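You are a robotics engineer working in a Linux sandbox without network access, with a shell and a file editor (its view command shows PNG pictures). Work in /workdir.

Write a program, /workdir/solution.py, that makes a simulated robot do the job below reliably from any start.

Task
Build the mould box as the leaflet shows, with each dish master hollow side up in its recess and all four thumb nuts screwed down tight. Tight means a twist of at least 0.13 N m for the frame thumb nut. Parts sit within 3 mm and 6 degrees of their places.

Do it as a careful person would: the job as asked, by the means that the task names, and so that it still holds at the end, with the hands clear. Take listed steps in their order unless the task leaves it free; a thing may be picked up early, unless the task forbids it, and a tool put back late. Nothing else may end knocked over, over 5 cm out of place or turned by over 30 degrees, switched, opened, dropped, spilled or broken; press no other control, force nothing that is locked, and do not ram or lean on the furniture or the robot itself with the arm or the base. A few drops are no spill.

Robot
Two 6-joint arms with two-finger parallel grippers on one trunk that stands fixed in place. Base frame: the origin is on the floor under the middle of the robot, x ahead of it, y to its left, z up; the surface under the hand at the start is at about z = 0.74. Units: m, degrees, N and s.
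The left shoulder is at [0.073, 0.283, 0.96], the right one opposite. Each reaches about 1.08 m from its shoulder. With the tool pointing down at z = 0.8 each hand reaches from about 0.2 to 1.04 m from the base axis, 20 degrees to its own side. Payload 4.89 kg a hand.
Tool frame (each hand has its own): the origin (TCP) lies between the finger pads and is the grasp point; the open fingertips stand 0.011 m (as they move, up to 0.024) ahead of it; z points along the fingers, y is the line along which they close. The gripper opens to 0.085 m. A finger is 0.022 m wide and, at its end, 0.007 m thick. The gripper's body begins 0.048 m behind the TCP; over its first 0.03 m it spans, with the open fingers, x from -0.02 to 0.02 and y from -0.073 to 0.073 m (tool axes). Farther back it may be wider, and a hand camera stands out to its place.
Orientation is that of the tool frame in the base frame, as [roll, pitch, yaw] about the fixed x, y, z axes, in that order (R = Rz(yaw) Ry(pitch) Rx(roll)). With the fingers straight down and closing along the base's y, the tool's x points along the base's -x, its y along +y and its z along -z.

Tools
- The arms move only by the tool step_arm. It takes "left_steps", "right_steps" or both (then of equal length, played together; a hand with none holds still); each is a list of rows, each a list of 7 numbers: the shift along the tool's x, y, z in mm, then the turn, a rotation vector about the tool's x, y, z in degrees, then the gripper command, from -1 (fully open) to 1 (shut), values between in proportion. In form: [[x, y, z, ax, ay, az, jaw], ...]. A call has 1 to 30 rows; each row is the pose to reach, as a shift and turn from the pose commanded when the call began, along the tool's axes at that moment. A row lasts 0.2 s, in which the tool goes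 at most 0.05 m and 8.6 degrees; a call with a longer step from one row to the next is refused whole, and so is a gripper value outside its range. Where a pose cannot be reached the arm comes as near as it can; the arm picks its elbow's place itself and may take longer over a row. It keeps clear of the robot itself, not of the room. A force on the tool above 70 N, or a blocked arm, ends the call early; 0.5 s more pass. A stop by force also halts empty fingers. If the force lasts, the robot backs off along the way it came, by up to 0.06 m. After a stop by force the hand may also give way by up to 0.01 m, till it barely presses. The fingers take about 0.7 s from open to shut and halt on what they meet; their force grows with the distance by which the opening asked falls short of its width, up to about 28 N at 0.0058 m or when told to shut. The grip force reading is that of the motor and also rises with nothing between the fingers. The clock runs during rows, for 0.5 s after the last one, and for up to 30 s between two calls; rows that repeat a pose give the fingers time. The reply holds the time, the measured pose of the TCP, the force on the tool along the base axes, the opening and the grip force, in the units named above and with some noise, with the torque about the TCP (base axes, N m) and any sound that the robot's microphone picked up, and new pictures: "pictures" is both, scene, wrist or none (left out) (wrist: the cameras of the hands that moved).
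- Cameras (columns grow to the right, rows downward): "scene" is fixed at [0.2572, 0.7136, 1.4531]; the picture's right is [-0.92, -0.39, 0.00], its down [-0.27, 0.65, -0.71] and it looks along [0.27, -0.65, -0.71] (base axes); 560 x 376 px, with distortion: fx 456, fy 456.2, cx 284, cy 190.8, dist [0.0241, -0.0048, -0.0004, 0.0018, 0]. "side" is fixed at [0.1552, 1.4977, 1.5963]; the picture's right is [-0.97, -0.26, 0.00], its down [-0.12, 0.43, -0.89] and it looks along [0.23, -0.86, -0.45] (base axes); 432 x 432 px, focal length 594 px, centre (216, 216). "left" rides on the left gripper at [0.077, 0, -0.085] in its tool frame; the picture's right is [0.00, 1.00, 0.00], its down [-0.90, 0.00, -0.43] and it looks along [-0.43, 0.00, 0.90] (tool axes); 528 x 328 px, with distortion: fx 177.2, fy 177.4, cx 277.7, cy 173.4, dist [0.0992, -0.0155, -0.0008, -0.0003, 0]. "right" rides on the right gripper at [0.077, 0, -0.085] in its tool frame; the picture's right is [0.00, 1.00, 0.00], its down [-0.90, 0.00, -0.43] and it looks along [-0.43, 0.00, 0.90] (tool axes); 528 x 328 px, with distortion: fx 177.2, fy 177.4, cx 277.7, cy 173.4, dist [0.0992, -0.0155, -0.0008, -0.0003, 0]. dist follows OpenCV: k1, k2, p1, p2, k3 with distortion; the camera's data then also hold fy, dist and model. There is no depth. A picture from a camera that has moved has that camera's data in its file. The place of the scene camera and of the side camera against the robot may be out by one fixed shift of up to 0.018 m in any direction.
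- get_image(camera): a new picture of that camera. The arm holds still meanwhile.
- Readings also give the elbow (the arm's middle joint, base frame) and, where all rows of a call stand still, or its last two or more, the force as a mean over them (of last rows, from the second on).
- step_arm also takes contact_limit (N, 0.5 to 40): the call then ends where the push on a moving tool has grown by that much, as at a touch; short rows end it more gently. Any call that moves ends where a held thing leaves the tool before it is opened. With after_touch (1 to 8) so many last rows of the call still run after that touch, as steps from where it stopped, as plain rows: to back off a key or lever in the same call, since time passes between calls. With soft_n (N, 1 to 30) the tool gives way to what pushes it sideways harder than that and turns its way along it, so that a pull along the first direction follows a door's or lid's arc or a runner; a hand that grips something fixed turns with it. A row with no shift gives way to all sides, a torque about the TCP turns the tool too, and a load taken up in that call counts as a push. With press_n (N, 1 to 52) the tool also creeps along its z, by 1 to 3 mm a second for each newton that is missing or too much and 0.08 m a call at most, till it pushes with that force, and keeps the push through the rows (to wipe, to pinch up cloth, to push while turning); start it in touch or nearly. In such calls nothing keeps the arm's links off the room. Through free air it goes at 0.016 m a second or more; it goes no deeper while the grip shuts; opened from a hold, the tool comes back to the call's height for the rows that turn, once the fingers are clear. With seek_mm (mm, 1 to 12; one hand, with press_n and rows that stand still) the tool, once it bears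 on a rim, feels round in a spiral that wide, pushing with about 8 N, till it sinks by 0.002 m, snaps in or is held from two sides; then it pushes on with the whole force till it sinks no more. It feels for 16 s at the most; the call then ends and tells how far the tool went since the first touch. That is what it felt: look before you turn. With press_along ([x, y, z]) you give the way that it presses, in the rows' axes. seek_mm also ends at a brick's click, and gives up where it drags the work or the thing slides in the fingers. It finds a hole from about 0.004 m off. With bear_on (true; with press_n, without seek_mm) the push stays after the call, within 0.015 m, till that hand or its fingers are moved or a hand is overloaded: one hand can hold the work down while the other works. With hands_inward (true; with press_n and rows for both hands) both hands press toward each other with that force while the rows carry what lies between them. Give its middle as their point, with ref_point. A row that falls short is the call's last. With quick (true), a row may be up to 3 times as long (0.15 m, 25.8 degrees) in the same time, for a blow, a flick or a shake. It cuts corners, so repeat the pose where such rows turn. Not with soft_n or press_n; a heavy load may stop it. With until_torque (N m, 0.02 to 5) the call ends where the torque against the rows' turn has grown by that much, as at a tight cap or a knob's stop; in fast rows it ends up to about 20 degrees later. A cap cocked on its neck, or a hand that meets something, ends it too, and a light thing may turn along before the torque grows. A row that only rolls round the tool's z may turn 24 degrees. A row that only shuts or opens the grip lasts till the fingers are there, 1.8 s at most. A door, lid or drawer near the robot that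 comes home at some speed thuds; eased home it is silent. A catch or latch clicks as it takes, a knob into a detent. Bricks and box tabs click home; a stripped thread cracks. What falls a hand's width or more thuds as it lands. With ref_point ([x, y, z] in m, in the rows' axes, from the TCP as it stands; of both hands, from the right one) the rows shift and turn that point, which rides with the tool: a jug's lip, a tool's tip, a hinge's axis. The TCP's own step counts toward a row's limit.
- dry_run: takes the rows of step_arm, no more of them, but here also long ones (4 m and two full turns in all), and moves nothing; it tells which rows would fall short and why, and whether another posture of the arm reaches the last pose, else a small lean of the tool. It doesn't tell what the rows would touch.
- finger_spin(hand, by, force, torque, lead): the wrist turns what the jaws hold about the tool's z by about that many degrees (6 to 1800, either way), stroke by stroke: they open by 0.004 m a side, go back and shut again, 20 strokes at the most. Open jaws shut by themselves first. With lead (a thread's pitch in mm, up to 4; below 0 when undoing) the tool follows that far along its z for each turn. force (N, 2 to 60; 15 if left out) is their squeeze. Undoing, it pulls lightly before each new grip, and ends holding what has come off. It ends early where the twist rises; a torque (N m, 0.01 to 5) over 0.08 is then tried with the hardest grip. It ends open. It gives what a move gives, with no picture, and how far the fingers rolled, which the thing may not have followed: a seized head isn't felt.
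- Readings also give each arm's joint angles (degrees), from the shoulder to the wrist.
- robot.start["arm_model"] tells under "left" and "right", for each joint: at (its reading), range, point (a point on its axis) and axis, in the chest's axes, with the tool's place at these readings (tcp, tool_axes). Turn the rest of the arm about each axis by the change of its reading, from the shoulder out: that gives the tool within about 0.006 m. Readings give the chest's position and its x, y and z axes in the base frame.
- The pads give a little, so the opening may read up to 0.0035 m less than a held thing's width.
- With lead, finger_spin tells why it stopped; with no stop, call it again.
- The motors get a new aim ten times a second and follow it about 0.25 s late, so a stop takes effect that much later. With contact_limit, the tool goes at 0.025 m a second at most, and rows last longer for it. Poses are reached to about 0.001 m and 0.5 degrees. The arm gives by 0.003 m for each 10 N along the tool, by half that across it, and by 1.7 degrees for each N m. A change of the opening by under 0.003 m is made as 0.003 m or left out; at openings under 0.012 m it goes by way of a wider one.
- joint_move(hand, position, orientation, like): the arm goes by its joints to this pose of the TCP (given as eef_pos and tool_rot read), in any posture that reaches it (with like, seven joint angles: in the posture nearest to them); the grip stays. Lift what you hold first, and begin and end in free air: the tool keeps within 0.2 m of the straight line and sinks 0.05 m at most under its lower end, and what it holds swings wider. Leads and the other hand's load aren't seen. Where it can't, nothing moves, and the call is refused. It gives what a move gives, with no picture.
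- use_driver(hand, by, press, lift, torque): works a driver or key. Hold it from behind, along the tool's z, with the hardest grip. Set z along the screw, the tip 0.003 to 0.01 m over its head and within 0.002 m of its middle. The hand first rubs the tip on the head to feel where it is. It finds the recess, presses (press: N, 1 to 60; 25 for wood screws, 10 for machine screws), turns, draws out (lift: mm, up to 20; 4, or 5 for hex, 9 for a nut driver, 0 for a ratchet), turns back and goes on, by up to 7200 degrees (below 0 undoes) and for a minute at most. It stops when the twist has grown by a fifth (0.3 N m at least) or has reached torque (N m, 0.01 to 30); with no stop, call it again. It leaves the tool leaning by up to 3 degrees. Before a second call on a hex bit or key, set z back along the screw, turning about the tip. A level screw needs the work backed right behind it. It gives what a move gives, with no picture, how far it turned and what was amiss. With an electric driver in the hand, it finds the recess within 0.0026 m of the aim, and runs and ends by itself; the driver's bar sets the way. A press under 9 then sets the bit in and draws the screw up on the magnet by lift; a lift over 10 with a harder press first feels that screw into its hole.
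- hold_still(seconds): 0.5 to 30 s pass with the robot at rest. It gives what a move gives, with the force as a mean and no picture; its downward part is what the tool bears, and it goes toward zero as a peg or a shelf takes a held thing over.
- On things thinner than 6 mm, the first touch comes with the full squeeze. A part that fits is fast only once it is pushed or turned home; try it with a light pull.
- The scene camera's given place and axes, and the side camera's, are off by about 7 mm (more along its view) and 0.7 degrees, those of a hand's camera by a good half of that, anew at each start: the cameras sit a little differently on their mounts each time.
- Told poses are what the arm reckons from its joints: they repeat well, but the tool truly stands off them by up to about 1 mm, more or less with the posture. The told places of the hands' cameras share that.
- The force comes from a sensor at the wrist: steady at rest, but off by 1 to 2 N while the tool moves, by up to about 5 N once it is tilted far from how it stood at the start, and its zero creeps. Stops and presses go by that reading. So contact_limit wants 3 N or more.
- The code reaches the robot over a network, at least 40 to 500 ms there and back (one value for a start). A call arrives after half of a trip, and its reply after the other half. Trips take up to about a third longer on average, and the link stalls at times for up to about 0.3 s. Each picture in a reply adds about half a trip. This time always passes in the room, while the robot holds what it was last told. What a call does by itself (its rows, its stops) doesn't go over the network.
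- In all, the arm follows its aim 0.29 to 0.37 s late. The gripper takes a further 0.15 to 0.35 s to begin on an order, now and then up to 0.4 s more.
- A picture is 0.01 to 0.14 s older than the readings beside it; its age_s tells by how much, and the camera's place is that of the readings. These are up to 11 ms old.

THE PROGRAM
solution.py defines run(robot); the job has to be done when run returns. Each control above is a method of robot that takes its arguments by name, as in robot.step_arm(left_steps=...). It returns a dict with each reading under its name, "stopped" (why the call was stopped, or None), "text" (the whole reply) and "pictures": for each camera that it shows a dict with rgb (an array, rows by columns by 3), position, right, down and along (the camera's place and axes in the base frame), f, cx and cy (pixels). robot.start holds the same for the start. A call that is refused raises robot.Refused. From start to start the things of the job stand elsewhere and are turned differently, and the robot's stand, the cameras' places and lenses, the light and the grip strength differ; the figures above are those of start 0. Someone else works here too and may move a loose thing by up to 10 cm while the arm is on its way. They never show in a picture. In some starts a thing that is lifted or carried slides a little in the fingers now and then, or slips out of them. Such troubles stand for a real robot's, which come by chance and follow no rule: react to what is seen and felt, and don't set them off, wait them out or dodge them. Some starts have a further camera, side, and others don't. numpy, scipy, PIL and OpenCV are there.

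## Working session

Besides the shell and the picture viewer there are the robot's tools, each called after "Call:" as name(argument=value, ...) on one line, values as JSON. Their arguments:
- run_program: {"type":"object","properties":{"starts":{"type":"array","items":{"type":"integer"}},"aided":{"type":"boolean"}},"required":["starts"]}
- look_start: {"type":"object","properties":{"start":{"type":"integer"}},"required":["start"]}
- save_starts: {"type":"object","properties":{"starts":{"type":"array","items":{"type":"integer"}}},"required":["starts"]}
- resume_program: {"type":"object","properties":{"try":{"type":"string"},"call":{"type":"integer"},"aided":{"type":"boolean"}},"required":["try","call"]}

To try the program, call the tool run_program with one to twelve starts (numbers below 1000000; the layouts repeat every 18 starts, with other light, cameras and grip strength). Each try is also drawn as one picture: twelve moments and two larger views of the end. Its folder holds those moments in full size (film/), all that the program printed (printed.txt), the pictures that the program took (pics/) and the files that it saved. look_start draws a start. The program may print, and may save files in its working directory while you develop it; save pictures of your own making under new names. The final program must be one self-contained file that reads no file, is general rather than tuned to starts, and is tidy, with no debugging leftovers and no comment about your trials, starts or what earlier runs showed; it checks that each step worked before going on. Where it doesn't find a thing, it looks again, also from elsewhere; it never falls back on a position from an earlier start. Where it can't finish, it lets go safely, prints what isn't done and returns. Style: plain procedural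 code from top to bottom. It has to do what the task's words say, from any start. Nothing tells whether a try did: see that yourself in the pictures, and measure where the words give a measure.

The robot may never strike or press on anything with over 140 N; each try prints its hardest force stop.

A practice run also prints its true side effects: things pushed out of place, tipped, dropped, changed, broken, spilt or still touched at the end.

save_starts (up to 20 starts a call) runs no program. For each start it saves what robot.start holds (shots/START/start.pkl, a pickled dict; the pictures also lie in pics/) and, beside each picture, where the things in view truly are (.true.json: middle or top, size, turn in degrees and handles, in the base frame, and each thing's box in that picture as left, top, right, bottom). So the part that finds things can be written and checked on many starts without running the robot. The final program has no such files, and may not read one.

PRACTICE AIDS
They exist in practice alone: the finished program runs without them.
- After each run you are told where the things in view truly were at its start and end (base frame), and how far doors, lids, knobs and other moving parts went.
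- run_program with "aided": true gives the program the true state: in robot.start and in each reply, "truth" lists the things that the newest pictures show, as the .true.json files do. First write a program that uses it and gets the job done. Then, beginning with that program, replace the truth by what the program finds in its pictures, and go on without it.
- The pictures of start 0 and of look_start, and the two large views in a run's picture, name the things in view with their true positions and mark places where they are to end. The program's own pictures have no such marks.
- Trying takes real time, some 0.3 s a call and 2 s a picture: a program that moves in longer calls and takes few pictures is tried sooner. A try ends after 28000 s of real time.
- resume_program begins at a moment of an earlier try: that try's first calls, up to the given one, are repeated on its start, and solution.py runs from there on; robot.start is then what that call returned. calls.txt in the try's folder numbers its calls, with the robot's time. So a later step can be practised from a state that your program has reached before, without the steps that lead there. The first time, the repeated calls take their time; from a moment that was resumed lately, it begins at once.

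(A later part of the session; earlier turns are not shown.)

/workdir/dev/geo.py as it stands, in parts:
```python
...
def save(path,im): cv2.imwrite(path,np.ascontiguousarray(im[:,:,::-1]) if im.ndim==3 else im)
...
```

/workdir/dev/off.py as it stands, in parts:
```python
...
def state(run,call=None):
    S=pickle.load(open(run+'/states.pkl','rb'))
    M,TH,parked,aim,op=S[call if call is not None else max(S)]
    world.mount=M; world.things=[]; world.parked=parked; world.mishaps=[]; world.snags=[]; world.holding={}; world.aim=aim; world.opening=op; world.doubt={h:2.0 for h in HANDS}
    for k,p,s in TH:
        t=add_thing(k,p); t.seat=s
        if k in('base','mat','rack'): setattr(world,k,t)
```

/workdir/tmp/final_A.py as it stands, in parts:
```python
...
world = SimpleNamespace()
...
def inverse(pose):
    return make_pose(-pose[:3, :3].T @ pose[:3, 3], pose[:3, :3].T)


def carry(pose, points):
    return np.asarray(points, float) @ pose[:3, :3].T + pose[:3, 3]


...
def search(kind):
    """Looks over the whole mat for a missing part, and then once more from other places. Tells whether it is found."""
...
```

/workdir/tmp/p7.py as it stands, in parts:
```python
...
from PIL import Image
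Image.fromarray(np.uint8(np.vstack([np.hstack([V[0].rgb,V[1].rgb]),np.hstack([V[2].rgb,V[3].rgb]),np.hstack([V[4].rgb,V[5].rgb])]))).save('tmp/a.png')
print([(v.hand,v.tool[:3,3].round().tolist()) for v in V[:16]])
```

Call:
run_program(starts=[37,38,40,41,42,45,47,48,49,53], aided=false)

```text
start 37: the program ran to its end; ended at 2023 s after 895 calls; force stops 0; side effects: none; picture: runs/031_start37/film.png
truly, at the start (base frame, m): mould box base middle [0.719, -0.152, 0.792], turned -92.0 degrees; round dish master middle [0.463, 0.175, 0.76], turned 132.0 degrees; hexagonal dish master middle [0.485, 0.027, 0.761], turned -99.0 degrees; square dish master middle [0.547, 0.26, 0.761], turned 68.0 degrees; triangular dish master middle [0.544, 0.103, 0.761], turned -138.0 degrees; orange divider middle [0.498, -0.378, 0.773], turned -91.0 degrees; teal divider middle [0.55, -0.378, 0.773], turned -91.0 degrees; grooved corner post middle [0.482, -0.03, 0.776], turned 114.0 degrees; grooved corner post middle [0.618, -0.011, 0.776], turned -179.0 degrees; grooved corner post middle [0.439, -0.38, 0.767], turned -70.0 degrees; grooved corner post middle [0.467, -0.278, 0.776], turned -122.0 degrees; wall panel middle [0.602, -0.379, 0.775], turned -91.0 degrees; wall panel middle [0.654, -0.38, 0.775], turned -91.0 degrees; wall panel middle [0.706, -0.381, 0.775], turned -91.0 degrees; wall panel middle [0.758, -0.382, 0.775], turned -91.0 degrees; top frame middle [0.698, 0.174, 0.765], turned -91.0 degrees
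truly, at the end (base frame, m): mould box base middle [0.718, -0.152, 0.792], turned -93.0 degrees; round dish master middle [0.76, -0.114, 0.778], turned 123.0 degrees; hexagonal dish master middle [0.757, -0.194, 0.778], turned -153.0 degrees; square dish master middle [0.68, -0.11, 0.778], turned 87.0 degrees; triangular dish master middle [0.675, -0.189, 0.778], turned -93.0 degrees; orange divider middle [0.718, -0.152, 0.788], turned -93.0 degrees; teal divider middle [0.718, -0.152, 0.788], turned 177.0 degrees; grooved corner post middle [0.799, -0.241, 0.794], turned 87.0 degrees; grooved corner post middle [0.638, -0.063, 0.794], turned -93.0 degrees; grooved corner post middle [0.807, -0.071, 0.794], turned -93.0 degrees; grooved corner post middle [0.63, -0.233, 0.794], turned -93.0 degrees; wall panel middle [0.722, -0.067, 0.796], turned 177.0 degrees; wall panel middle [0.715, -0.236, 0.796], turned 177.0 degrees; wall panel middle [0.634, -0.147, 0.796], turned -93.0 degrees; wall panel middle [0.802, -0.156, 0.796], turned -93.0 degrees; top frame middle [0.719, -0.152, 0.825], turned -93.0 degrees
The mould box is built.

start 38: the program ran to its end; ended at 1724 s after 853 calls; force stops 0; side effects: none; picture: runs/031_start38/film.png
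truly, at the start (base frame, m): mould box base middle [0.647, -0.038, 0.792], turned -78.0 degrees; round dish master middle [0.415, 0.274, 0.761], turned 123.0 degrees; hexagonal dish master middle [0.462, 0.027, 0.761], turned 24.0 degrees; square dish master middle [0.451, 0.382, 0.757], turned -86.0 degrees; triangular dish master middle [0.372, 0.37, 0.754], turned 37.0 degrees; orange divider middle [0.434, -0.319, 0.773], turned -90.0 degrees; teal divider middle [0.486, -0.319, 0.773], turned -90.0 degrees; grooved corner post middle [0.395, -0.075, 0.776], turned -170.0 degrees; grooved corner post middle [0.488, 0.138, 0.776], turned 63.0 degrees; grooved corner post middle [0.488, -0.201, 0.776], turned -110.0 degrees; grooved corner post middle [0.397, -0.231, 0.776], turned 102.0 degrees; wall panel middle [0.538, -0.319, 0.775], turned -90.0 degrees; wall panel middle [0.59, -0.319, 0.775], turned -90.0 degrees; wall panel middle [0.642, -0.319, 0.775], turned -90.0 degrees; wall panel middle [0.694, -0.319, 0.775], turned -90.0 degrees; top frame middle [0.624, 0.236, 0.765], turned -90.0 degrees
truly, at the end (base frame, m): mould box base middle [0.646, -0.037, 0.792], turned -78.0 degrees; round dish master middle [0.677, 0.01, 0.778], turned 119.0 degrees; hexagonal dish master middle [0.693, -0.068, 0.778], turned 42.0 degrees; square dish master middle [0.599, -0.007, 0.778], turned -78.0 degrees; triangular dish master middle [0.609, -0.096, 0.778], turned 42.0 degrees; orange divider middle [0.646, -0.037, 0.788], turned -78.0 degrees; teal divider middle [0.645, -0.037, 0.788], turned 12.0 degrees; grooved corner post middle [0.746, -0.103, 0.794], turned -168.0 degrees; grooved corner post middle [0.711, 0.063, 0.794], turned 102.0 degrees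; grooved corner post middle [0.58, -0.138, 0.794], turned -79.0 degrees; grooved corner post middle [0.545, 0.028, 0.794], turned 102.0 degrees; wall panel middle [0.663, -0.12, 0.796], turned 12.0 degrees; wall panel middle [0.629, 0.045, 0.796], turned 12.0 degrees; wall panel middle [0.563, -0.055, 0.796], turned -78.0 degrees; wall panel middle [0.728, -0.02, 0.796], turned -78.0 degrees; top frame middle [0.646, -0.038, 0.825], turned -78.0 degrees
The mould box is built.

start 40: the program ran to its end; ended at 2271 s after 930 calls; force stops 0; side effects: none; picture: runs/031_start40/film.png
truly, at the start (base frame, m): mould box base middle [0.617, 0.016, 0.792], turned -92.0 degrees; round dish master middle [0.458, 0.301, 0.761], turned -92.0 degrees; hexagonal dish master middle [0.425, 0.129, 0.761], turned -26.0 degrees; square dish master middle [0.427, 0.386, 0.761], turned -162.0 degrees; triangular dish master middle [0.423, 0.211, 0.761], turned 78.0 degrees; orange divider middle [0.427, -0.264, 0.773], turned -92.0 degrees; teal divider middle [0.479, -0.265, 0.773], turned -92.0 degrees; grooved corner post middle [0.447, 0.066, 0.776], turned -92.0 degrees; grooved corner post middle [0.636, -0.146, 0.776], turned -67.0 degrees; grooved corner post middle [0.397, 0.021, 0.776], turned -129.0 degrees; grooved corner post middle [0.439, -0.059, 0.776], turned -14.0 degrees; wall panel middle [0.531, -0.266, 0.775], turned -92.0 degrees; wall panel middle [0.583, -0.268, 0.775], turned -92.0 degrees; wall panel middle [0.635, -0.269, 0.775], turned -92.0 degrees; wall panel middle [0.687, -0.271, 0.775], turned -92.0 degrees; top frame middle [0.633, 0.286, 0.765], turned -92.0 degrees
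truly, at the end (base frame, m): mould box base middle [0.616, 0.017, 0.792], turned -92.0 degrees; round dish master middle [0.658, 0.056, 0.778], turned -95.0 degrees; hexagonal dish master middle [0.655, -0.024, 0.778], turned 28.0 degrees; square dish master middle [0.578, 0.058, 0.778], turned 179.0 degrees; triangular dish master middle [0.567, -0.031, 0.778], turned 29.0 degrees; orange divider middle [0.617, 0.017, 0.788], turned -92.0 degrees; teal divider middle [0.616, 0.018, 0.788], turned 178.0 degrees; grooved corner post middle [0.704, 0.1, 0.794], turned -93.0 degrees; grooved corner post middle [0.529, -0.065, 0.794], turned -91.0 degrees; grooved corner post middle [0.699, -0.07, 0.794], turned -92.0 degrees; grooved corner post middle [0.534, 0.105, 0.794], turned -2.0 degrees; wall panel middle [0.619, 0.103, 0.796], turned 179.0 degrees; wall panel middle [0.531, 0.021, 0.796], turned -92.0 degrees; wall panel middle [0.614, -0.067, 0.796], turned 178.0 degrees; wall panel middle [0.701, 0.015, 0.796], turned -91.0 degrees; top frame middle [0.616, 0.017, 0.825], turned -92.0 degrees
Trying again: the post has slipped out of the fingers.
Trying again: the post has slipped out of the fingers.
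The mould box is built.

start 41: the program ran to its end; ended at 1870 s after 874 calls; force stops 0; side effects: none; picture: runs/031_start41/film.png
truly, at the start (base frame, m): mould box base middle [0.66, -0.101, 0.792], turned -86.0 degrees; round dish master middle [0.468, 0.318, 0.758], turned -24.0 degrees; hexagonal dish master middle [0.411, -0.178, 0.761], turned 106.0 degrees; square dish master middle [0.39, 0.271, 0.758], turned 0.0 degrees; triangular dish master middle [0.451, 0.111, 0.761], turned -60.0 degrees; orange divider middle [0.443, -0.38, 0.773], turned -90.0 degrees; teal divider middle [0.495, -0.379, 0.773], turned -90.0 degrees; grooved corner post middle [0.505, -0.207, 0.776], turned -18.0 degrees; grooved corner post middle [0.555, -0.272, 0.776], turned 178.0 degrees; grooved corner post middle [0.414, -0.377, 0.776], turned 94.0 degrees; grooved corner post middle [0.379, -0.03, 0.767], turned 172.0 degrees; wall panel middle [0.547, -0.379, 0.775], turned -90.0 degrees; wall panel middle [0.599, -0.379, 0.775], turned -90.0 degrees; wall panel middle [0.651, -0.378, 0.775], turned -90.0 degrees; wall panel middle [0.703, -0.378, 0.775], turned -90.0 degrees; top frame middle [0.629, 0.176, 0.765], turned -90.0 degrees
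truly, at the end (base frame, m): mould box base middle [0.658, -0.1, 0.792], turned -86.0 degrees; round dish master middle [0.695, -0.057, 0.778], turned -17.0 degrees; hexagonal dish master middle [0.7, -0.137, 0.778], turned 94.0 degrees; square dish master middle [0.615, -0.063, 0.778], turned 5.0 degrees; triangular dish master middle [0.619, -0.142, 0.778], turned -86.0 degrees; orange divider middle [0.658, -0.1, 0.788], turned 94.0 degrees; teal divider middle [0.657, -0.1, 0.788], turned 4.0 degrees; grooved corner post middle [0.567, -0.022, 0.794], turned 3.0 degrees; grooved corner post middle [0.579, -0.191, 0.794], turned 94.0 degrees; grooved corner post middle [0.748, -0.178, 0.794], turned 94.0 degrees; grooved corner post middle [0.736, -0.009, 0.794], turned -176.0 degrees; wall panel middle [0.652, -0.015, 0.796], turned 5.0 degrees; wall panel middle [0.573, -0.106, 0.796], turned -86.0 degrees; wall panel middle [0.663, -0.185, 0.796], turned 4.0 degrees; wall panel middle [0.742, -0.093, 0.796], turned -86.0 degrees; top frame middle [0.657, -0.099, 0.825], turned -86.0 degrees
The mould box is built.

start 42: the program ran to its end; ended at 367 s after 232 calls; force stops 0; side effects: mb round on the floor; picture: runs/031_start42/film.png
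truly, at the start (base frame, m): mould box base middle [0.491, 0.053, 0.792], turned -176.0 degrees; round dish master middle [0.237, 0.446, 0.757], turned -152.0 degrees; hexagonal dish master middle [0.31, 0.177, 0.761], turned -75.0 degrees; square dish master middle [0.316, 0.245, 0.761], turned 61.0 degrees; triangular dish master middle [0.238, 0.212, 0.757], turned -4.0 degrees; orange divider middle [0.298, -0.228, 0.773], turned -90.0 degrees; teal divider middle [0.35, -0.228, 0.773], turned -90.0 degrees; grooved corner post middle [0.329, 0.118, 0.776], turned -113.0 degrees; grooved corner post middle [0.481, -0.118, 0.776], turned -85.0 degrees; grooved corner post middle [0.229, -0.256, 0.753], turned -176.0 degrees; grooved corner post middle [0.233, 0.037, 0.767], turned 10.0 degrees; wall panel middle [0.402, -0.228, 0.775], turned -90.0 degrees; wall panel middle [0.454, -0.227, 0.775], turned -90.0 degrees; wall panel middle [0.506, -0.227, 0.775], turned -90.0 degrees; wall panel middle [0.558, -0.226, 0.775], turned -90.0 degrees; top frame middle [0.483, 0.328, 0.765], turned -90.0 degrees
truly, at the end (base frame, m): mould box base middle [0.491, 0.053, 0.792], turned -176.0 degrees; round dish master middle [0.239, 0.446, 0.012], turned -72.0 degrees; hexagonal dish master middle [0.31, 0.177, 0.761], turned -75.0 degrees; square dish master middle [0.316, 0.245, 0.761], turned 61.0 degrees; triangular dish master middle [0.238, 0.212, 0.757], turned -4.0 degrees; orange divider middle [0.298, -0.228, 0.773], turned -90.0 degrees; teal divider middle [0.35, -0.228, 0.773], turned -90.0 degrees; grooved corner post middle [0.329, 0.118, 0.776], turned -113.0 degrees; grooved corner post middle [0.481, -0.118, 0.776], turned -85.0 degrees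; grooved corner post middle [0.229, -0.256, 0.753], turned -176.0 degrees; grooved corner post middle [0.233, 0.037, 0.767], turned 10.0 degrees; wall panel middle [0.402, -0.228, 0.775], turned -90.0 degrees; wall panel middle [0.454, -0.227, 0.775], turned -90.0 degrees; wall panel middle [0.506, -0.227, 0.775], turned -90.0 degrees; wall panel middle [0.558, -0.226, 0.775], turned -90.0 degrees; top frame middle [0.483, 0.328, 0.765], turned -90.0 degrees
Trying again: the round dish has slipped out of the fingers.
Stopped: the round dish could not be built in. Not done: round dish, hexagonal dish, square dish, triangular dish, orange divider, teal divider, post, wall, frame, nut, tightening the nuts.

start 45: the program ran to its end; ended at 1924 s after 929 calls; force stops 0; side effects: none; picture: runs/031_start45/film.png
truly, at the start (base frame, m): mould box base middle [0.666, -0.084, 0.792], turned -90.0 degrees; round dish master middle [0.525, 0.216, 0.761], turned 67.0 degrees; hexagonal dish master middle [0.433, 0.252, 0.758], turned -87.0 degrees; square dish master middle [0.459, 0.311, 0.761], turned 99.0 degrees; triangular dish master middle [0.517, 0.086, 0.761], turned 56.0 degrees; orange divider middle [0.484, -0.369, 0.773], turned -90.0 degrees; teal divider middle [0.536, -0.369, 0.773], turned -90.0 degrees; grooved corner post middle [0.468, -0.05, 0.776], turned 20.0 degrees; grooved corner post middle [0.556, -0.249, 0.776], turned -179.0 degrees; grooved corner post middle [0.738, -0.226, 0.776], turned 116.0 degrees; grooved corner post middle [0.481, -0.172, 0.776], turned -113.0 degrees; wall panel middle [0.588, -0.369, 0.775], turned -90.0 degrees; wall panel middle [0.64, -0.369, 0.775], turned -90.0 degrees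; wall panel middle [0.692, -0.369, 0.775], turned -90.0 degrees; wall panel middle [0.744, -0.369, 0.775], turned -90.0 degrees; top frame middle [0.674, 0.186, 0.765], turned -90.0 degrees
truly, at the end (base frame, m): mould box base middle [0.665, -0.084, 0.792], turned -90.0 degrees; round dish master middle [0.705, -0.044, 0.778], turned 60.0 degrees; hexagonal dish master middle [0.705, -0.124, 0.778], turned -150.0 degrees; square dish master middle [0.625, -0.044, 0.778], turned 90.0 degrees; triangular dish master middle [0.617, -0.133, 0.778], turned 30.0 degrees; orange divider middle [0.665, -0.084, 0.788], turned -90.0 degrees; teal divider middle [0.665, -0.084, 0.788], turned 0.0 degrees; grooved corner post middle [0.75, -0.169, 0.794], turned 0.0 degrees; grooved corner post middle [0.58, -0.169, 0.794], turned 180.0 degrees; grooved corner post middle [0.75, 0.001, 0.794], turned 88.0 degrees; grooved corner post middle [0.58, 0.001, 0.794], turned -89.0 degrees; wall panel middle [0.665, 0.002, 0.796], turned 0.0 degrees; wall panel middle [0.665, -0.169, 0.796], turned -180.0 degrees; wall panel middle [0.75, -0.085, 0.796], turned -90.0 degrees; wall panel middle [0.58, -0.083, 0.796], turned -90.0 degrees; top frame middle [0.665, -0.084, 0.825], turned -90.0 degrees
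The mould box is built.

start 47: the program ran to its end; ended at 2217 s after 933 calls; force stops 0; side effects: none; picture: runs/031_start47/film.png
truly, at the start (base frame, m): mould box base middle [0.681, -0.061, 0.792], turned -90.0 degrees; round dish master middle [0.455, 0.222, 0.76], turned 47.0 degrees; hexagonal dish master middle [0.443, 0.004, 0.757], turned -32.0 degrees; square dish master middle [0.446, 0.343, 0.757], turned -102.0 degrees; triangular dish master middle [0.517, 0.083, 0.761], turned 7.0 degrees; orange divider middle [0.498, -0.346, 0.773], turned -90.0 degrees; teal divider middle [0.55, -0.346, 0.773], turned -90.0 degrees; grooved corner post middle [0.417, -0.048, 0.753], turned -120.0 degrees; grooved corner post middle [0.522, 0.004, 0.776], turned 93.0 degrees; grooved corner post middle [0.433, -0.184, 0.767], turned -95.0 degrees; grooved corner post middle [0.462, -0.291, 0.776], turned -11.0 degrees; wall panel middle [0.602, -0.346, 0.775], turned -90.0 degrees; wall panel middle [0.654, -0.346, 0.775], turned -90.0 degrees; wall panel middle [0.706, -0.347, 0.775], turned -90.0 degrees; wall panel middle [0.758, -0.347, 0.775], turned -90.0 degrees; top frame middle [0.69, 0.209, 0.765], turned -90.0 degrees
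truly, at the end (base frame, m): mould box base middle [0.68, -0.061, 0.792], turned -90.0 degrees; round dish master middle [0.72, -0.021, 0.778], turned 52.0 degrees; hexagonal dish master middle [0.72, -0.101, 0.778], turned -90.0 degrees; square dish master middle [0.64, -0.021, 0.778], turned -90.0 degrees; triangular dish master middle [0.632, -0.11, 0.778], turned 29.0 degrees; orange divider middle [0.68, -0.061, 0.788], turned -90.0 degrees; teal divider middle [0.68, -0.061, 0.788], turned 0.0 degrees; grooved corner post middle [0.765, 0.023, 0.794], turned 179.0 degrees; grooved corner post middle [0.596, 0.024, 0.794], turned 89.0 degrees; grooved corner post middle [0.595, -0.146, 0.794], turned -90.0 degrees; grooved corner post middle [0.765, -0.147, 0.794], turned 0.0 degrees; wall panel middle [0.681, 0.024, 0.796], turned 0.0 degrees; wall panel middle [0.68, -0.146, 0.796], turned 0.0 degrees; wall panel middle [0.765, -0.062, 0.796], turned 90.0 degrees; wall panel middle [0.595, -0.061, 0.796], turned -90.0 degrees; top frame middle [0.68, -0.062, 0.825], turned -90.0 degrees
Trying again: the square dish has slipped out of the fingers.
The mould box is built.

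start 48: the program ran to its end; ended at 2011 s after 889 calls; force stops 0; side effects: none; picture: runs/031_start48/film.png
truly, at the start (base frame, m): mould box base middle [0.537, 0.017, 0.792], turned -92.0 degrees; round dish master middle [0.381, 0.304, 0.761], turned -92.0 degrees; hexagonal dish master middle [0.383, 0.068, 0.761], turned 150.0 degrees; square dish master middle [0.324, 0.165, 0.761], turned -9.0 degrees; triangular dish master middle [0.351, 0.233, 0.761], turned 12.0 degrees; orange divider middle [0.343, -0.26, 0.773], turned -92.0 degrees; teal divider middle [0.395, -0.262, 0.773], turned -92.0 degrees; grooved corner post middle [0.401, -0.122, 0.776], turned -108.0 degrees; grooved corner post middle [0.545, -0.153, 0.776], turned -9.0 degrees; grooved corner post middle [0.406, 0.18, 0.776], turned 74.0 degrees; grooved corner post middle [0.638, -0.289, 0.776], turned -41.0 degrees; wall panel middle [0.447, -0.264, 0.775], turned -92.0 degrees; wall panel middle [0.499, -0.266, 0.775], turned -92.0 degrees; wall panel middle [0.551, -0.268, 0.775], turned -92.0 degrees; wall panel middle [0.603, -0.271, 0.775], turned -92.0 degrees; top frame middle [0.556, 0.287, 0.765], turned -92.0 degrees
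truly, at the end (base frame, m): mould box base middle [0.536, 0.018, 0.792], turned -92.0 degrees; round dish master middle [0.577, 0.056, 0.778], turned -94.0 degrees; hexagonal dish master middle [0.575, -0.024, 0.778], turned 148.0 degrees; square dish master middle [0.497, 0.059, 0.778], turned -2.0 degrees; triangular dish master middle [0.486, -0.03, 0.778], turned 28.0 degrees; orange divider middle [0.536, 0.018, 0.788], turned -92.0 degrees; teal divider middle [0.536, 0.018, 0.788], turned 178.0 degrees; grooved corner post middle [0.617, -0.07, 0.794], turned -92.0 degrees; grooved corner post middle [0.448, -0.064, 0.794], turned -92.0 degrees; grooved corner post middle [0.454, 0.106, 0.794], turned 88.0 degrees; grooved corner post middle [0.624, 0.1, 0.794], turned -3.0 degrees; wall panel middle [0.539, 0.103, 0.796], turned 178.0 degrees; wall panel middle [0.533, -0.067, 0.796], turned 178.0 degrees; wall panel middle [0.451, 0.02, 0.796], turned -92.0 degrees; wall panel middle [0.621, 0.015, 0.796], turned -92.0 degrees; top frame middle [0.536, 0.017, 0.825], turned -92.0 degrees
Trying again: the wall has slipped out of the fingers.
Trying again: the nut has slipped out of the fingers.
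The mould box is built.

start 49: the program ran to its end; ended at 2163 s after 886 calls; force stops 0; side effects: none; picture: runs/031_start49/film.png
truly, at the start (base frame, m): mould box base middle [0.571, -0.004, 0.792], turned -90.0 degrees; round dish master middle [0.427, 0.311, 0.761], turned -121.0 degrees; hexagonal dish master middle [0.404, 0.115, 0.761], turned -75.0 degrees; square dish master middle [0.331, 0.126, 0.757], turned 103.0 degrees; triangular dish master middle [0.39, -0.066, 0.761], turned -45.0 degrees; orange divider middle [0.39, -0.29, 0.773], turned -90.0 degrees; teal divider middle [0.442, -0.29, 0.773], turned -90.0 degrees; grooved corner post middle [0.37, -0.124, 0.776], turned -95.0 degrees; grooved corner post middle [0.41, -0.173, 0.776], turned 40.0 degrees; grooved corner post middle [0.586, -0.145, 0.776], turned -159.0 degrees; grooved corner post middle [0.331, -0.173, 0.767], turned -173.0 degrees; wall panel middle [0.494, -0.29, 0.775], turned -90.0 degrees; wall panel middle [0.546, -0.289, 0.775], turned -90.0 degrees; wall panel middle [0.598, -0.289, 0.775], turned -90.0 degrees; wall panel middle [0.65, -0.289, 0.775], turned -90.0 degrees; top frame middle [0.579, 0.266, 0.765], turned -90.0 degrees
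truly, at the end (base frame, m): mould box base middle [0.571, -0.004, 0.792], turned -90.0 degrees; round dish master middle [0.61, 0.036, 0.778], turned -117.0 degrees; hexagonal dish master middle [0.611, -0.044, 0.778], turned -90.0 degrees; square dish master middle [0.531, 0.035, 0.778], turned 90.0 degrees; triangular dish master middle [0.529, -0.044, 0.778], turned -89.0 degrees; orange divider middle [0.571, -0.004, 0.788], turned -90.0 degrees; teal divider middle [0.571, -0.004, 0.788], turned 0.0 degrees; grooved corner post middle [0.656, -0.089, 0.794], turned -90.0 degrees; grooved corner post middle [0.486, 0.08, 0.794], turned 0.0 degrees; grooved corner post middle [0.655, 0.081, 0.794], turned -180.0 degrees; grooved corner post middle [0.486, -0.089, 0.794], turned -180.0 degrees; wall panel middle [0.571, -0.089, 0.796], turned 0.0 degrees; wall panel middle [0.571, 0.081, 0.796], turned 0.0 degrees; wall panel middle [0.656, -0.003, 0.796], turned -90.0 degrees; wall panel middle [0.486, -0.004, 0.796], turned -90.0 degrees; top frame middle [0.571, -0.005, 0.825], turned -90.0 degrees
Trying again: the grip missed the hexagonal dish.
Trying again: the hexagonal dish is not where it was.
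The mould box is built.

start 53: the program ran to its end; ended at 2313 s after 1060 calls; force stops 0; side effects: none; picture: runs/031_start53/film.png
truly, at the start (base frame, m): mould box base middle [0.519, 0.104, 0.789], turned 176.0 degrees; round dish master middle [0.32, 0.356, 0.761], turned 78.0 degrees; hexagonal dish master middle [0.256, -0.072, 0.761], turned -36.0 degrees; square dish master middle [0.229, 0.462, 0.757], turned 169.0 degrees; triangular dish master middle [0.314, 0.227, 0.761], turned 163.0 degrees; orange divider middle [0.292, -0.216, 0.773], turned -89.0 degrees; teal divider middle [0.344, -0.216, 0.773], turned -89.0 degrees; grooved corner post middle [0.253, 0.255, 0.776], turned 142.0 degrees; grooved corner post middle [0.368, 0.157, 0.776], turned 104.0 degrees; grooved corner post middle [0.352, -0.103, 0.776], turned 17.0 degrees; grooved corner post middle [0.404, -0.099, 0.776], turned -91.0 degrees; wall panel middle [0.396, -0.215, 0.775], turned -89.0 degrees; wall panel middle [0.448, -0.215, 0.775], turned -89.0 degrees; wall panel middle [0.5, -0.214, 0.775], turned -89.0 degrees; wall panel middle [0.552, -0.214, 0.775], turned -89.0 degrees; top frame middle [0.477, 0.34, 0.765], turned -89.0 degrees
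truly, at the end (base frame, m): mould box base middle [0.519, 0.103, 0.789], turned 175.0 degrees; round dish master middle [0.555, 0.06, 0.773], turned 76.0 degrees; hexagonal dish master middle [0.476, 0.067, 0.777], turned -5.0 degrees; square dish master middle [0.562, 0.14, 0.773], turned 175.0 degrees; triangular dish master middle [0.483, 0.149, 0.776], turned 175.0 degrees; orange divider middle [0.519, 0.103, 0.785], turned -5.0 degrees; teal divider middle [0.519, 0.103, 0.785], turned 85.0 degrees; grooved corner post middle [0.427, 0.026, 0.795], turned 177.0 degrees; grooved corner post middle [0.611, 0.181, 0.787], turned 84.0 degrees; grooved corner post middle [0.597, 0.011, 0.788], turned -5.0 degrees; grooved corner post middle [0.442, 0.196, 0.794], turned -95.0 degrees; wall panel middle [0.513, 0.018, 0.793], turned -5.0 degrees; wall panel middle [0.604, 0.096, 0.789], turned 85.0 degrees; wall panel middle [0.527, 0.188, 0.793], turned -5.0 degrees; wall panel middle [0.435, 0.112, 0.796], turned 85.0 degrees; top frame middle [0.521, 0.103, 0.822], turned -95.0 degrees
Trying again: the triangular dish has slipped out of the fingers.
The mould box is built.
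```

```bash
cd /workdir; ls runs/031_start37/film | head -20; ls runs/031_start37/pics | tail -4; sed -n 48,110p runs/031_start42/calls.txt | tr '\n' ';'; python3 -c "
from PIL import Image; print(Image.open('runs/031_start37/film.png').size)"
```

```text
00_0s.png
01_47s.png
02_124s.png
03_206s.png
04_328s.png
05_512s.png
06_703s.png
07_911s.png
08_1122s.png
09_1388s.png
10_1717s.png
11_2023s.png
945_right.json
945_right.png
953_right.json
953_right.png
48 75.8 s step_arm;49 75.9 s get_image;50 77.7 s step_arm;51 77.8 s get_image;52 105.5 s dry_run;53 105.6 s dry_run;54 105.8 s dry_run;55 105.9 s dry_run;56 106.1 s dry_run;57 106.2 s dry_run;58 106.3 s dry_run;59 106.7 s dry_run;60 109.8 s step_arm;61 109.9 s dry_run;62 110.2 s dry_run;63 113.4 s step_arm;64 113.5 s get_image;65 118.4 s step_arm;66 118.5 s get_image;67 120.0 s dry_run;68 120.1 s dry_run;69 121.6 s step_arm;70 125.4 s step_arm;71 127.7 s step_arm;72 127.8 s get_image;73 129.2 s step_arm;74 131.1 s step_arm;75 133.9 s step_arm;76 134.0 s get_image;77 136.6 s step_arm;78 136.7 s get_image;79 138.3 s step_arm;80 138.4 s get_image;81 141.5 s step_arm;82 141.6 s get_image;83 144.5 s step_arm;84 147.3 s step_arm;85 147.4 s get_image;86 150.0 s step_arm;87 150.1 s get_image;88 151.8 s step_arm;89 151.9 s get_image;90 154.9 s step_arm;91 155.0 s get_image;92 159.1 s step_arm;93 159.2 s get_image;94 161.8 s step_arm;95 161.9 s get_image;96 163.6 s step_arm;97 163.7 s get_image;98 166.7 s step_arm;99 166.8 s get_image;100 170.9 s step_arm;101 171.0 s get_image;102 173.6 s step_arm;103 173.7 s get_image;104 175.4 s step_arm;105 175.5 s get_image;106 178.5 s step_arm;107 178.6 s get_image;108 182.7 s step_arm;109 182.8 s get_image;110 185.6 s step_arm;(1280, 1000)
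```

View /workdir/runs/031_start42/film.png

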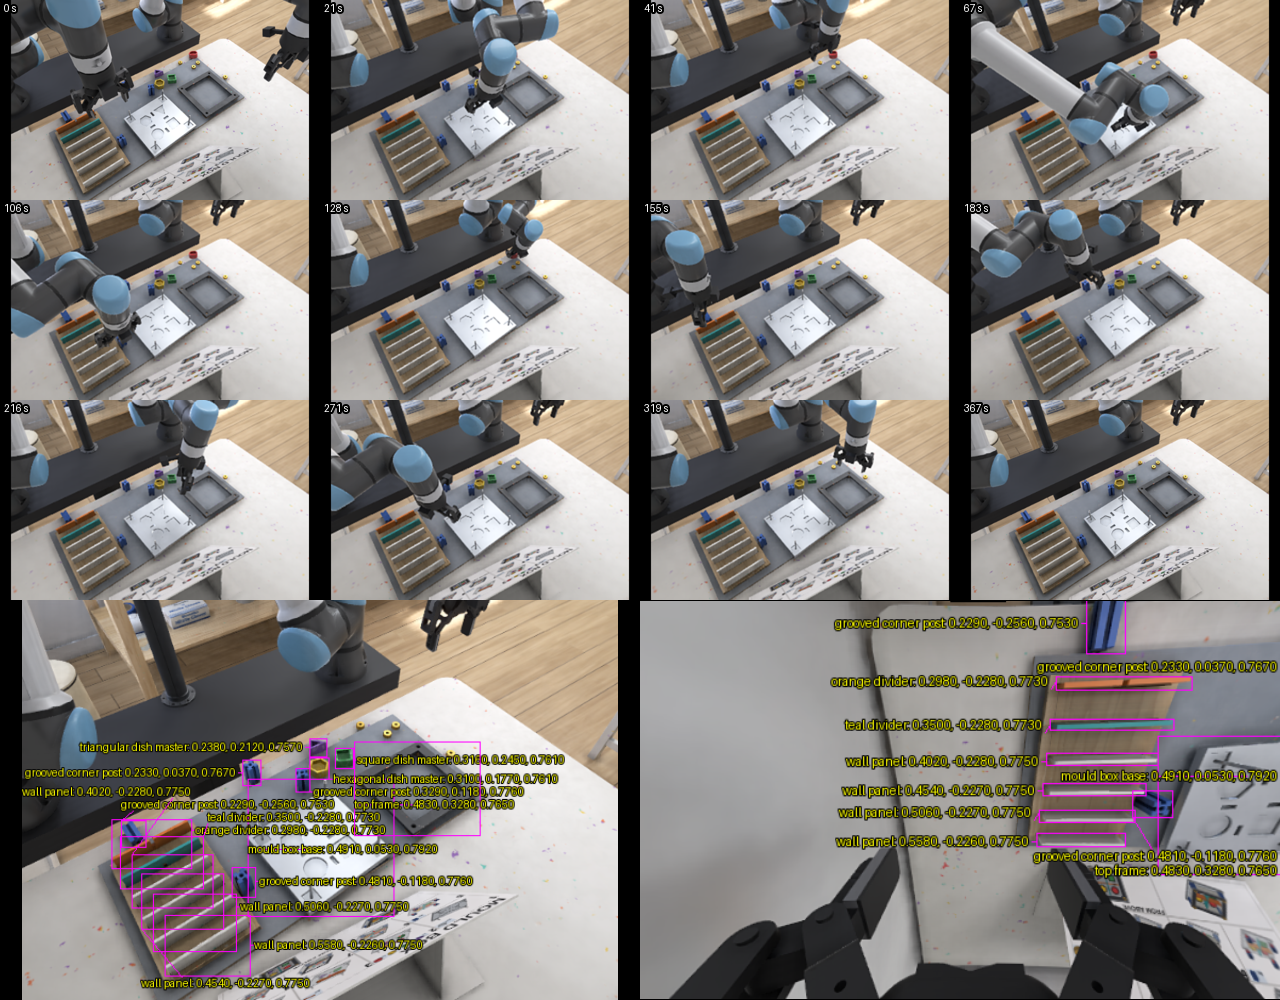

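```bash
cd /workdir && cat > dev/ends.py <<'E'
import sys,glob,json,numpy as np,cv2
from PIL import Image
ims=[]
for run in sys.argv[1:]:
    im=np.array(Image.open(run+'/film.png').convert('RGB'))
    f=sorted(glob.glob(run+'/film/*.png'))[-1]; a=np.array(Image.open(f).convert('RGB'))
    p=sorted(glob.glob(run+'/pics/*.png'),key=lambda s:int(s.split('/')[-1].split('_')[0]))[-1]; b=np.array(Image.open(p).convert('RGB'))
    b=cv2.resize(b,(420,261)); cv2.putText(b,run.split('start')[1],(5,22),0,0.8,(255,0,0),2); ims.append(b)
ims+=[0*ims[0]]*(-len(ims)%3)
Image.fromarray(np.vstack([np.hstack(ims[k:k+3]) for k in range(0,len(ims),3)])).save('tmp/a.png'); print(a.shape)
E
python3 dev/ends.py runs/031_start{37,38,40,41,45,47,48,49,53}; for s in 37 38 40 41 45 47 48 49 53; do echo -n "$s: spins "; awk '/finger_spin/{n++; last=NR} !/finger_spin/ && n && NR>last+2{printf "%d ",n; n=0} END{print n?n:""}' runs/031_start$s/calls.txt; done
```

```text
(400, 640, 3)
37: spins 14 13 13 13 1 1 1 1 
38: spins 13 13 13 13 1 1 1 1 
40: spins 13 13 13 13 1 1 1 1 
41: spins 13 13 13 13 1 1 1 1 
45: spins 13 13 13 13 1 1 1 1 
47: spins 14 14 14 13 1 2 1 3 
48: spins 13 14 13 13 1 1 1 1 
49: spins 13 13 13 13 1 1 1 1 
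53: spins 16 15 17 14 2 1 1 1 
```

View /workdir/tmp/a.png

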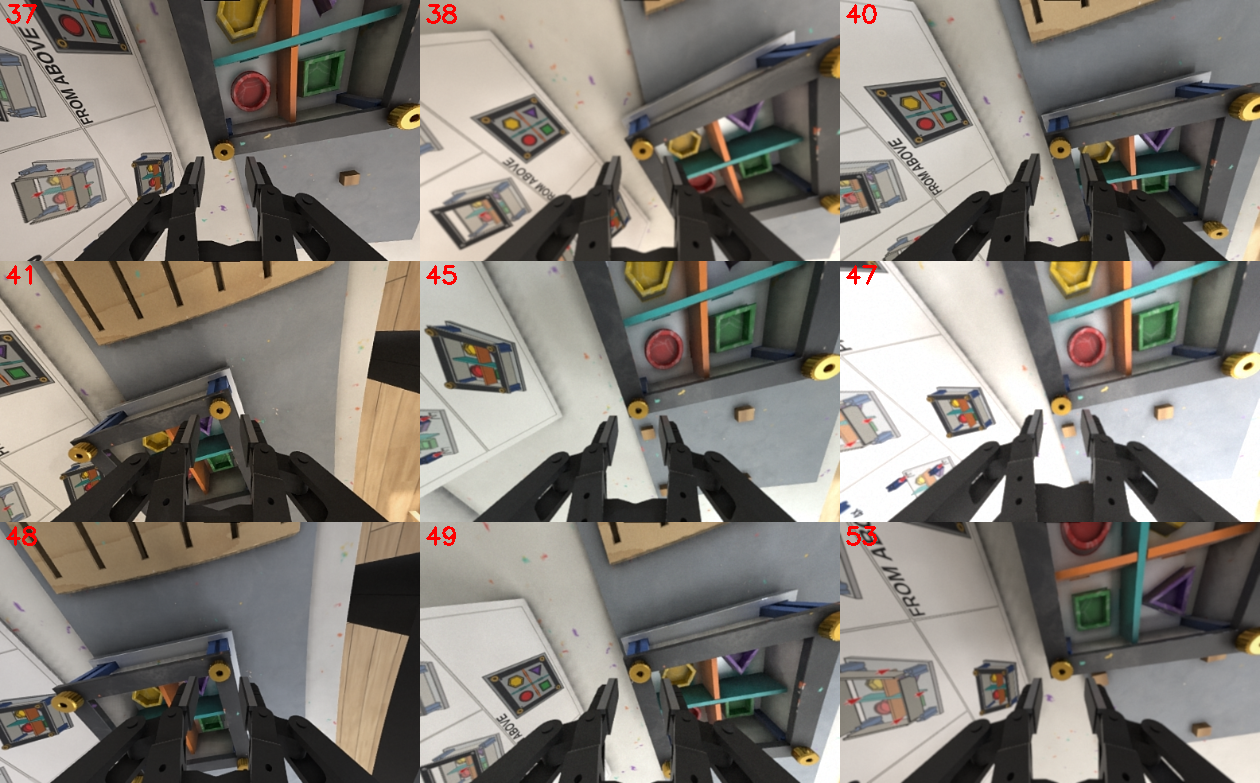

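```bash
cd /workdir && cat > dev/ends2.py <<'E'
import sys,glob,numpy as np,cv2
from PIL import Image
ims=[]
for run in sys.argv[1:]:
    f=sorted(glob.glob(run+'/film/*.png'))[-1]; a=np.array(Image.open(f).convert('RGB'))
    h=cv2.cvtColor(a,cv2.COLOR_RGB2HSV); m=(h[...,0]>80)&(h[...,0]<98)&(h[...,1]>120)&(h[...,2]>60); m[:110]=0
    n,_,st,c=cv2.connectedComponentsWithStats(cv2.dilate(np.uint8(m),np.ones((5,5)))); x,y=c[1+st[1:,4].argmax()].astype(int) if n>1 else (320,220)
    b=np.pad(a,((70,70),(90,90),(0,0)))[y:y+140,x:x+180]; b=cv2.resize(b,(420,327),interpolation=cv2.INTER_CUBIC); cv2.putText(b,run.split('start')[1],(5,22),0,0.8,(255,0,0),2); ims.append(b)
ims+=[0*ims[0]]*(-len(ims)%3)
Image.fromarray(np.vstack([np.hstack(ims[k:k+3]) for k in range(0,len(ims),3)])).save('tmp/a.png')
E
python3 dev/ends2.py runs/031_start{37,38,40,41,45,47,48,49,53}
```

```text
(no output)
```

View /workdir/tmp/a.png

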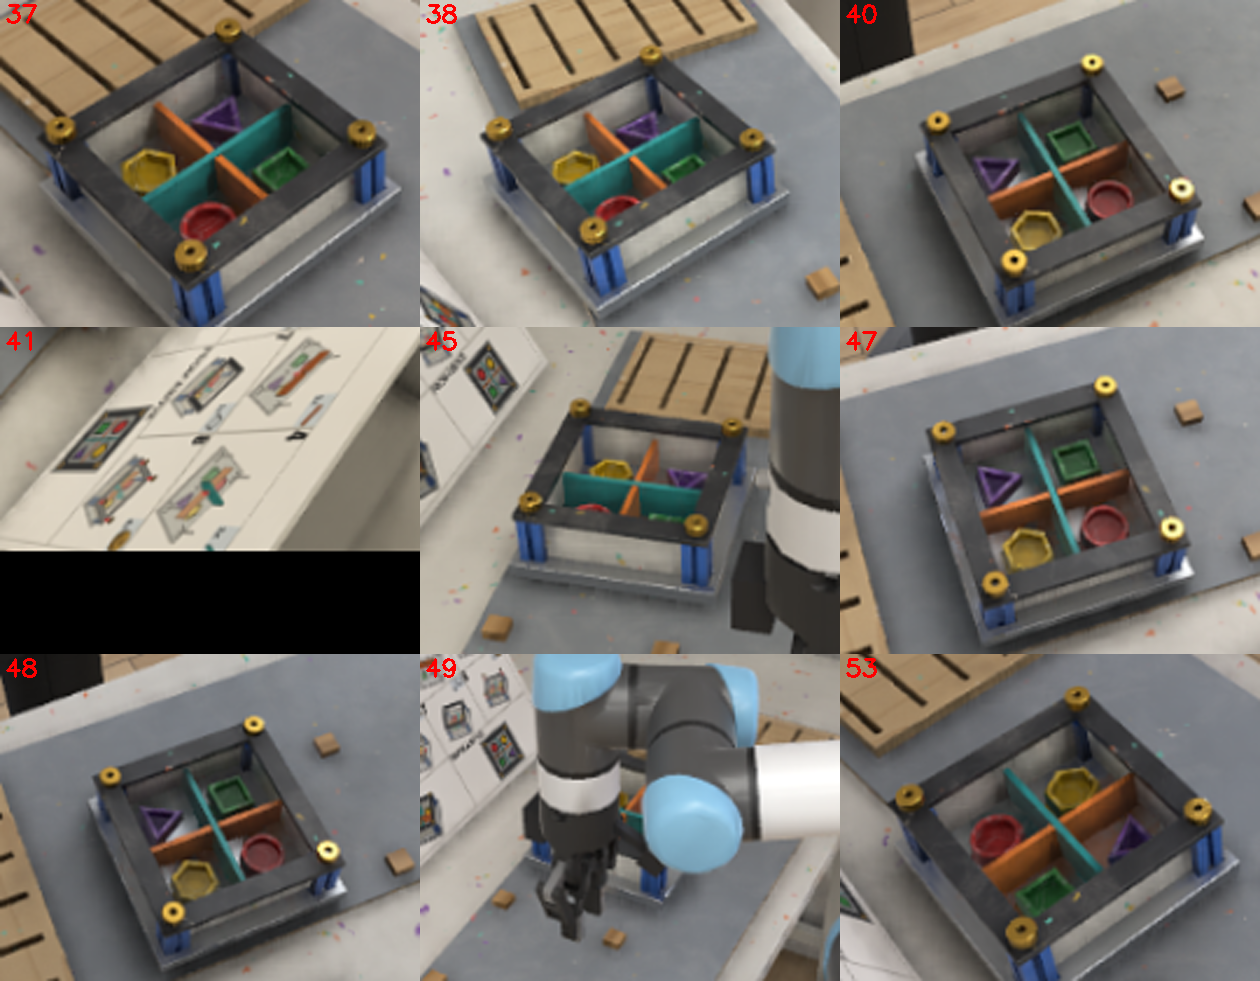

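```bash
cd /workdir && python3 - <<'E'
import glob,numpy as np,cv2
from PIL import Image
rows=[]
for s in (41,49):
    ps=sorted(glob.glob(f'runs/031_start{s}/pics/*.png'),key=lambda s:int(s.split('/')[-1].split('_')[0]))[-4:]
    rows.append(np.hstack([cv2.resize(np.array(Image.open(p).convert('RGB'))[40:260,130:430],(320,235),interpolation=cv2.INTER_CUBIC) for p in ps]))
Image.fromarray(np.vstack(rows)).save('tmp/a.png')
E
grep -h -B3 "slipped out" runs/0{12,15,19,20,22,24,26,28}_*/notes.txt | grep -c slipped; cat runs/031_start42/pics/072_left.json | head -30; ls runs/031_start42/pics | sed -n 52,66p | tr '\n' ' '
```

```text
17
058_right.png 060_right.json 060_right.png 063_right.json 063_right.png 078_left.json 078_left.png 080_left.json 080_left.png 088_left.json 088_left.png 092_left.json 092_left.png 095_left.json 095_left.png cat: runs/031_start42/pics/072_left.json: No such file or directory
```

View /workdir/tmp/a.png

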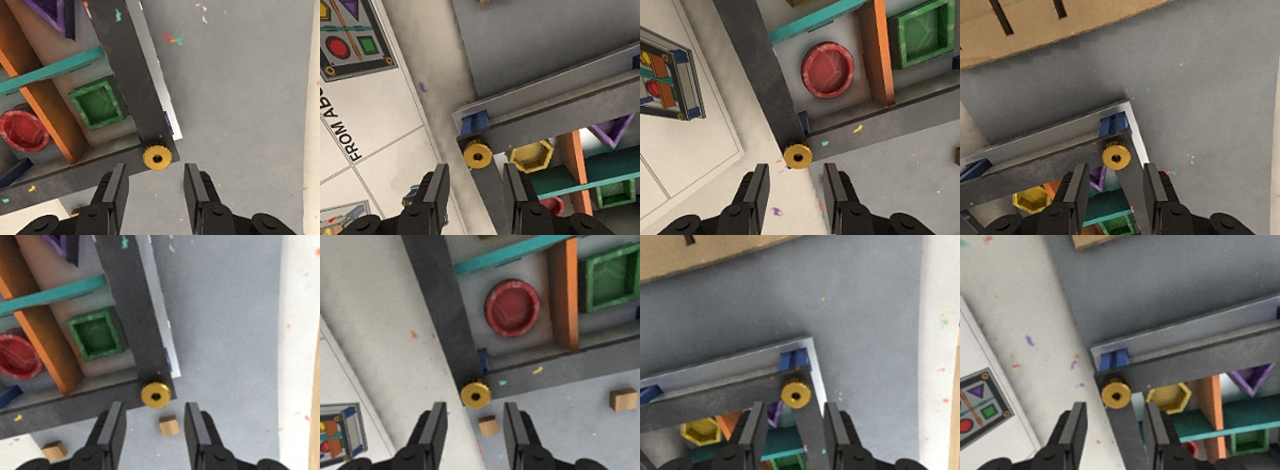

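```bash
cd /workdir; cat > tmp/q1.py <<'E'
exec(open('dev/off.py').read())
import re
for run in sorted(glob.glob('runs/02[0468]_*')+glob.glob('runs/019_*')+glob.glob('runs/030_*')):
    L=open(run+'/notes.txt').read().splitlines(); state(run)
    for i,l in enumerate(L):
        if 'slipped out' in l:
            kind=l.split('TROUBLE the ')[1].split(' has')[0]
            row=[re.search(r'row (\d+)',x).group(1) for x in L[max(0,i-3):i] if 'stop:' in x]
            vec=lambda x: np.array(re.search(r'\[([^\]]*)\]',x).group(1).split(),float)
            pre=[vec(x) for x in L[:i] if 'refit '+kind in x][-1:]
            ab=[vec(x) for x in L[i:i+3] if 'ABOUT' in x]
            post=[(vec(x),re.search(r'tilt \d+',x).group(0)) for x in L[i:] if 'refit '+kind in x][:1]
            m=lambda p: carry(inverse(world.mat.pose),p).round().astype(int)
            print(run[5:],kind,'row',row,'from',*[m(p) for p in pre],'at',*[m(p) for p in ab],'next',*[(m(p),t) for p,t in post])
E
python3 tmp/q1.py 2>&1 | sed 's/array//g' | cut -c1-170
```

```text
019_start11 round dish row ['11'] from [-175  278   11] at next (([-76, 194,  12]), 'tilt 2')
019_start6 nut row ['3'] from [ 29 419  -3] at next (([ 30, 419,  -3]), 'tilt 0')
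020_start7 nut row ['1'] from [-17 141   7] at next
024_start10 round dish row ['16'] from [-185   54    8] at [93 40 95] next
028_start19 nut row ['3'] from [-71 -84   7] at [   2 -136  145] next (([ 93, 240,   6]), 'tilt 0')
028_start19 nut row ['3'] from [  -2 -136   95] at [  -2 -137  136] next (([  -2, -137,   94]), 'tilt 0')
028_start19 nut row ['3'] from [  -2 -137   94] at [  -2 -136  135] next (([  -3, -137,   94]), 'tilt 0')
028_start19 nut row ['3'] from [  -3 -137   94] at [  -3 -137  136] next
028_start20 nut row ['4'] from [-111  126    6] at [-112  126  139] next (([-113,  121,    6]), 'tilt 0')
028_start20 nut row ['5'] from [ 31 300   6] at [ 27 291 139] next (([ 24, 337,   6]), 'tilt 0')
028_start20 nut row ['4'] from [-130    0    6] at [-130    0  139] next (([-132,    6,    6]), 'tilt 0')
028_start23 nut row ['24'] from [-146    3    6] at [-116  -14  139] next (([-94, -56,   6]), 'tilt 0')
028_start35 square dish row ['5'] from [-186  394    9] at [-178  392  151] next (([-149,  436,   12]), 'tilt 90')
028_start35 post row ['5'] from [ -69 -172   27] at [ -59 -170  166] next (([ -69, -173,   27]), 'tilt 0')
028_start35 wall row ['1'] from [  26 -285   26] at [  26 -264  100] next (([  78, -285,   25]), 'tilt 1')
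030_start16 nut row ['6'] from [-129    1    6] at [-135  -17  138] next (([ 30, 240,   6]), 'tilt 0')
030_start16 nut row ['5'] from [-136 -121    7] at [-126 -120  138] next (([ 90, 241,   6]), 'tilt 0')
030_start2 nut row ['7'] from [-88 -40  12] at [-108   21  144] next (([-62,   0,  11]), 'tilt 91')
030_start9 nut row ['5'] from [-155   97    6] at [-165   99  136] next (([-156,   98,    6]), 'tilt 0')
030_start9 nut row ['4'] from [-107  -19   11] at [-112  -21  145] next (([-99, -11,   6]), 'tilt 180')
```

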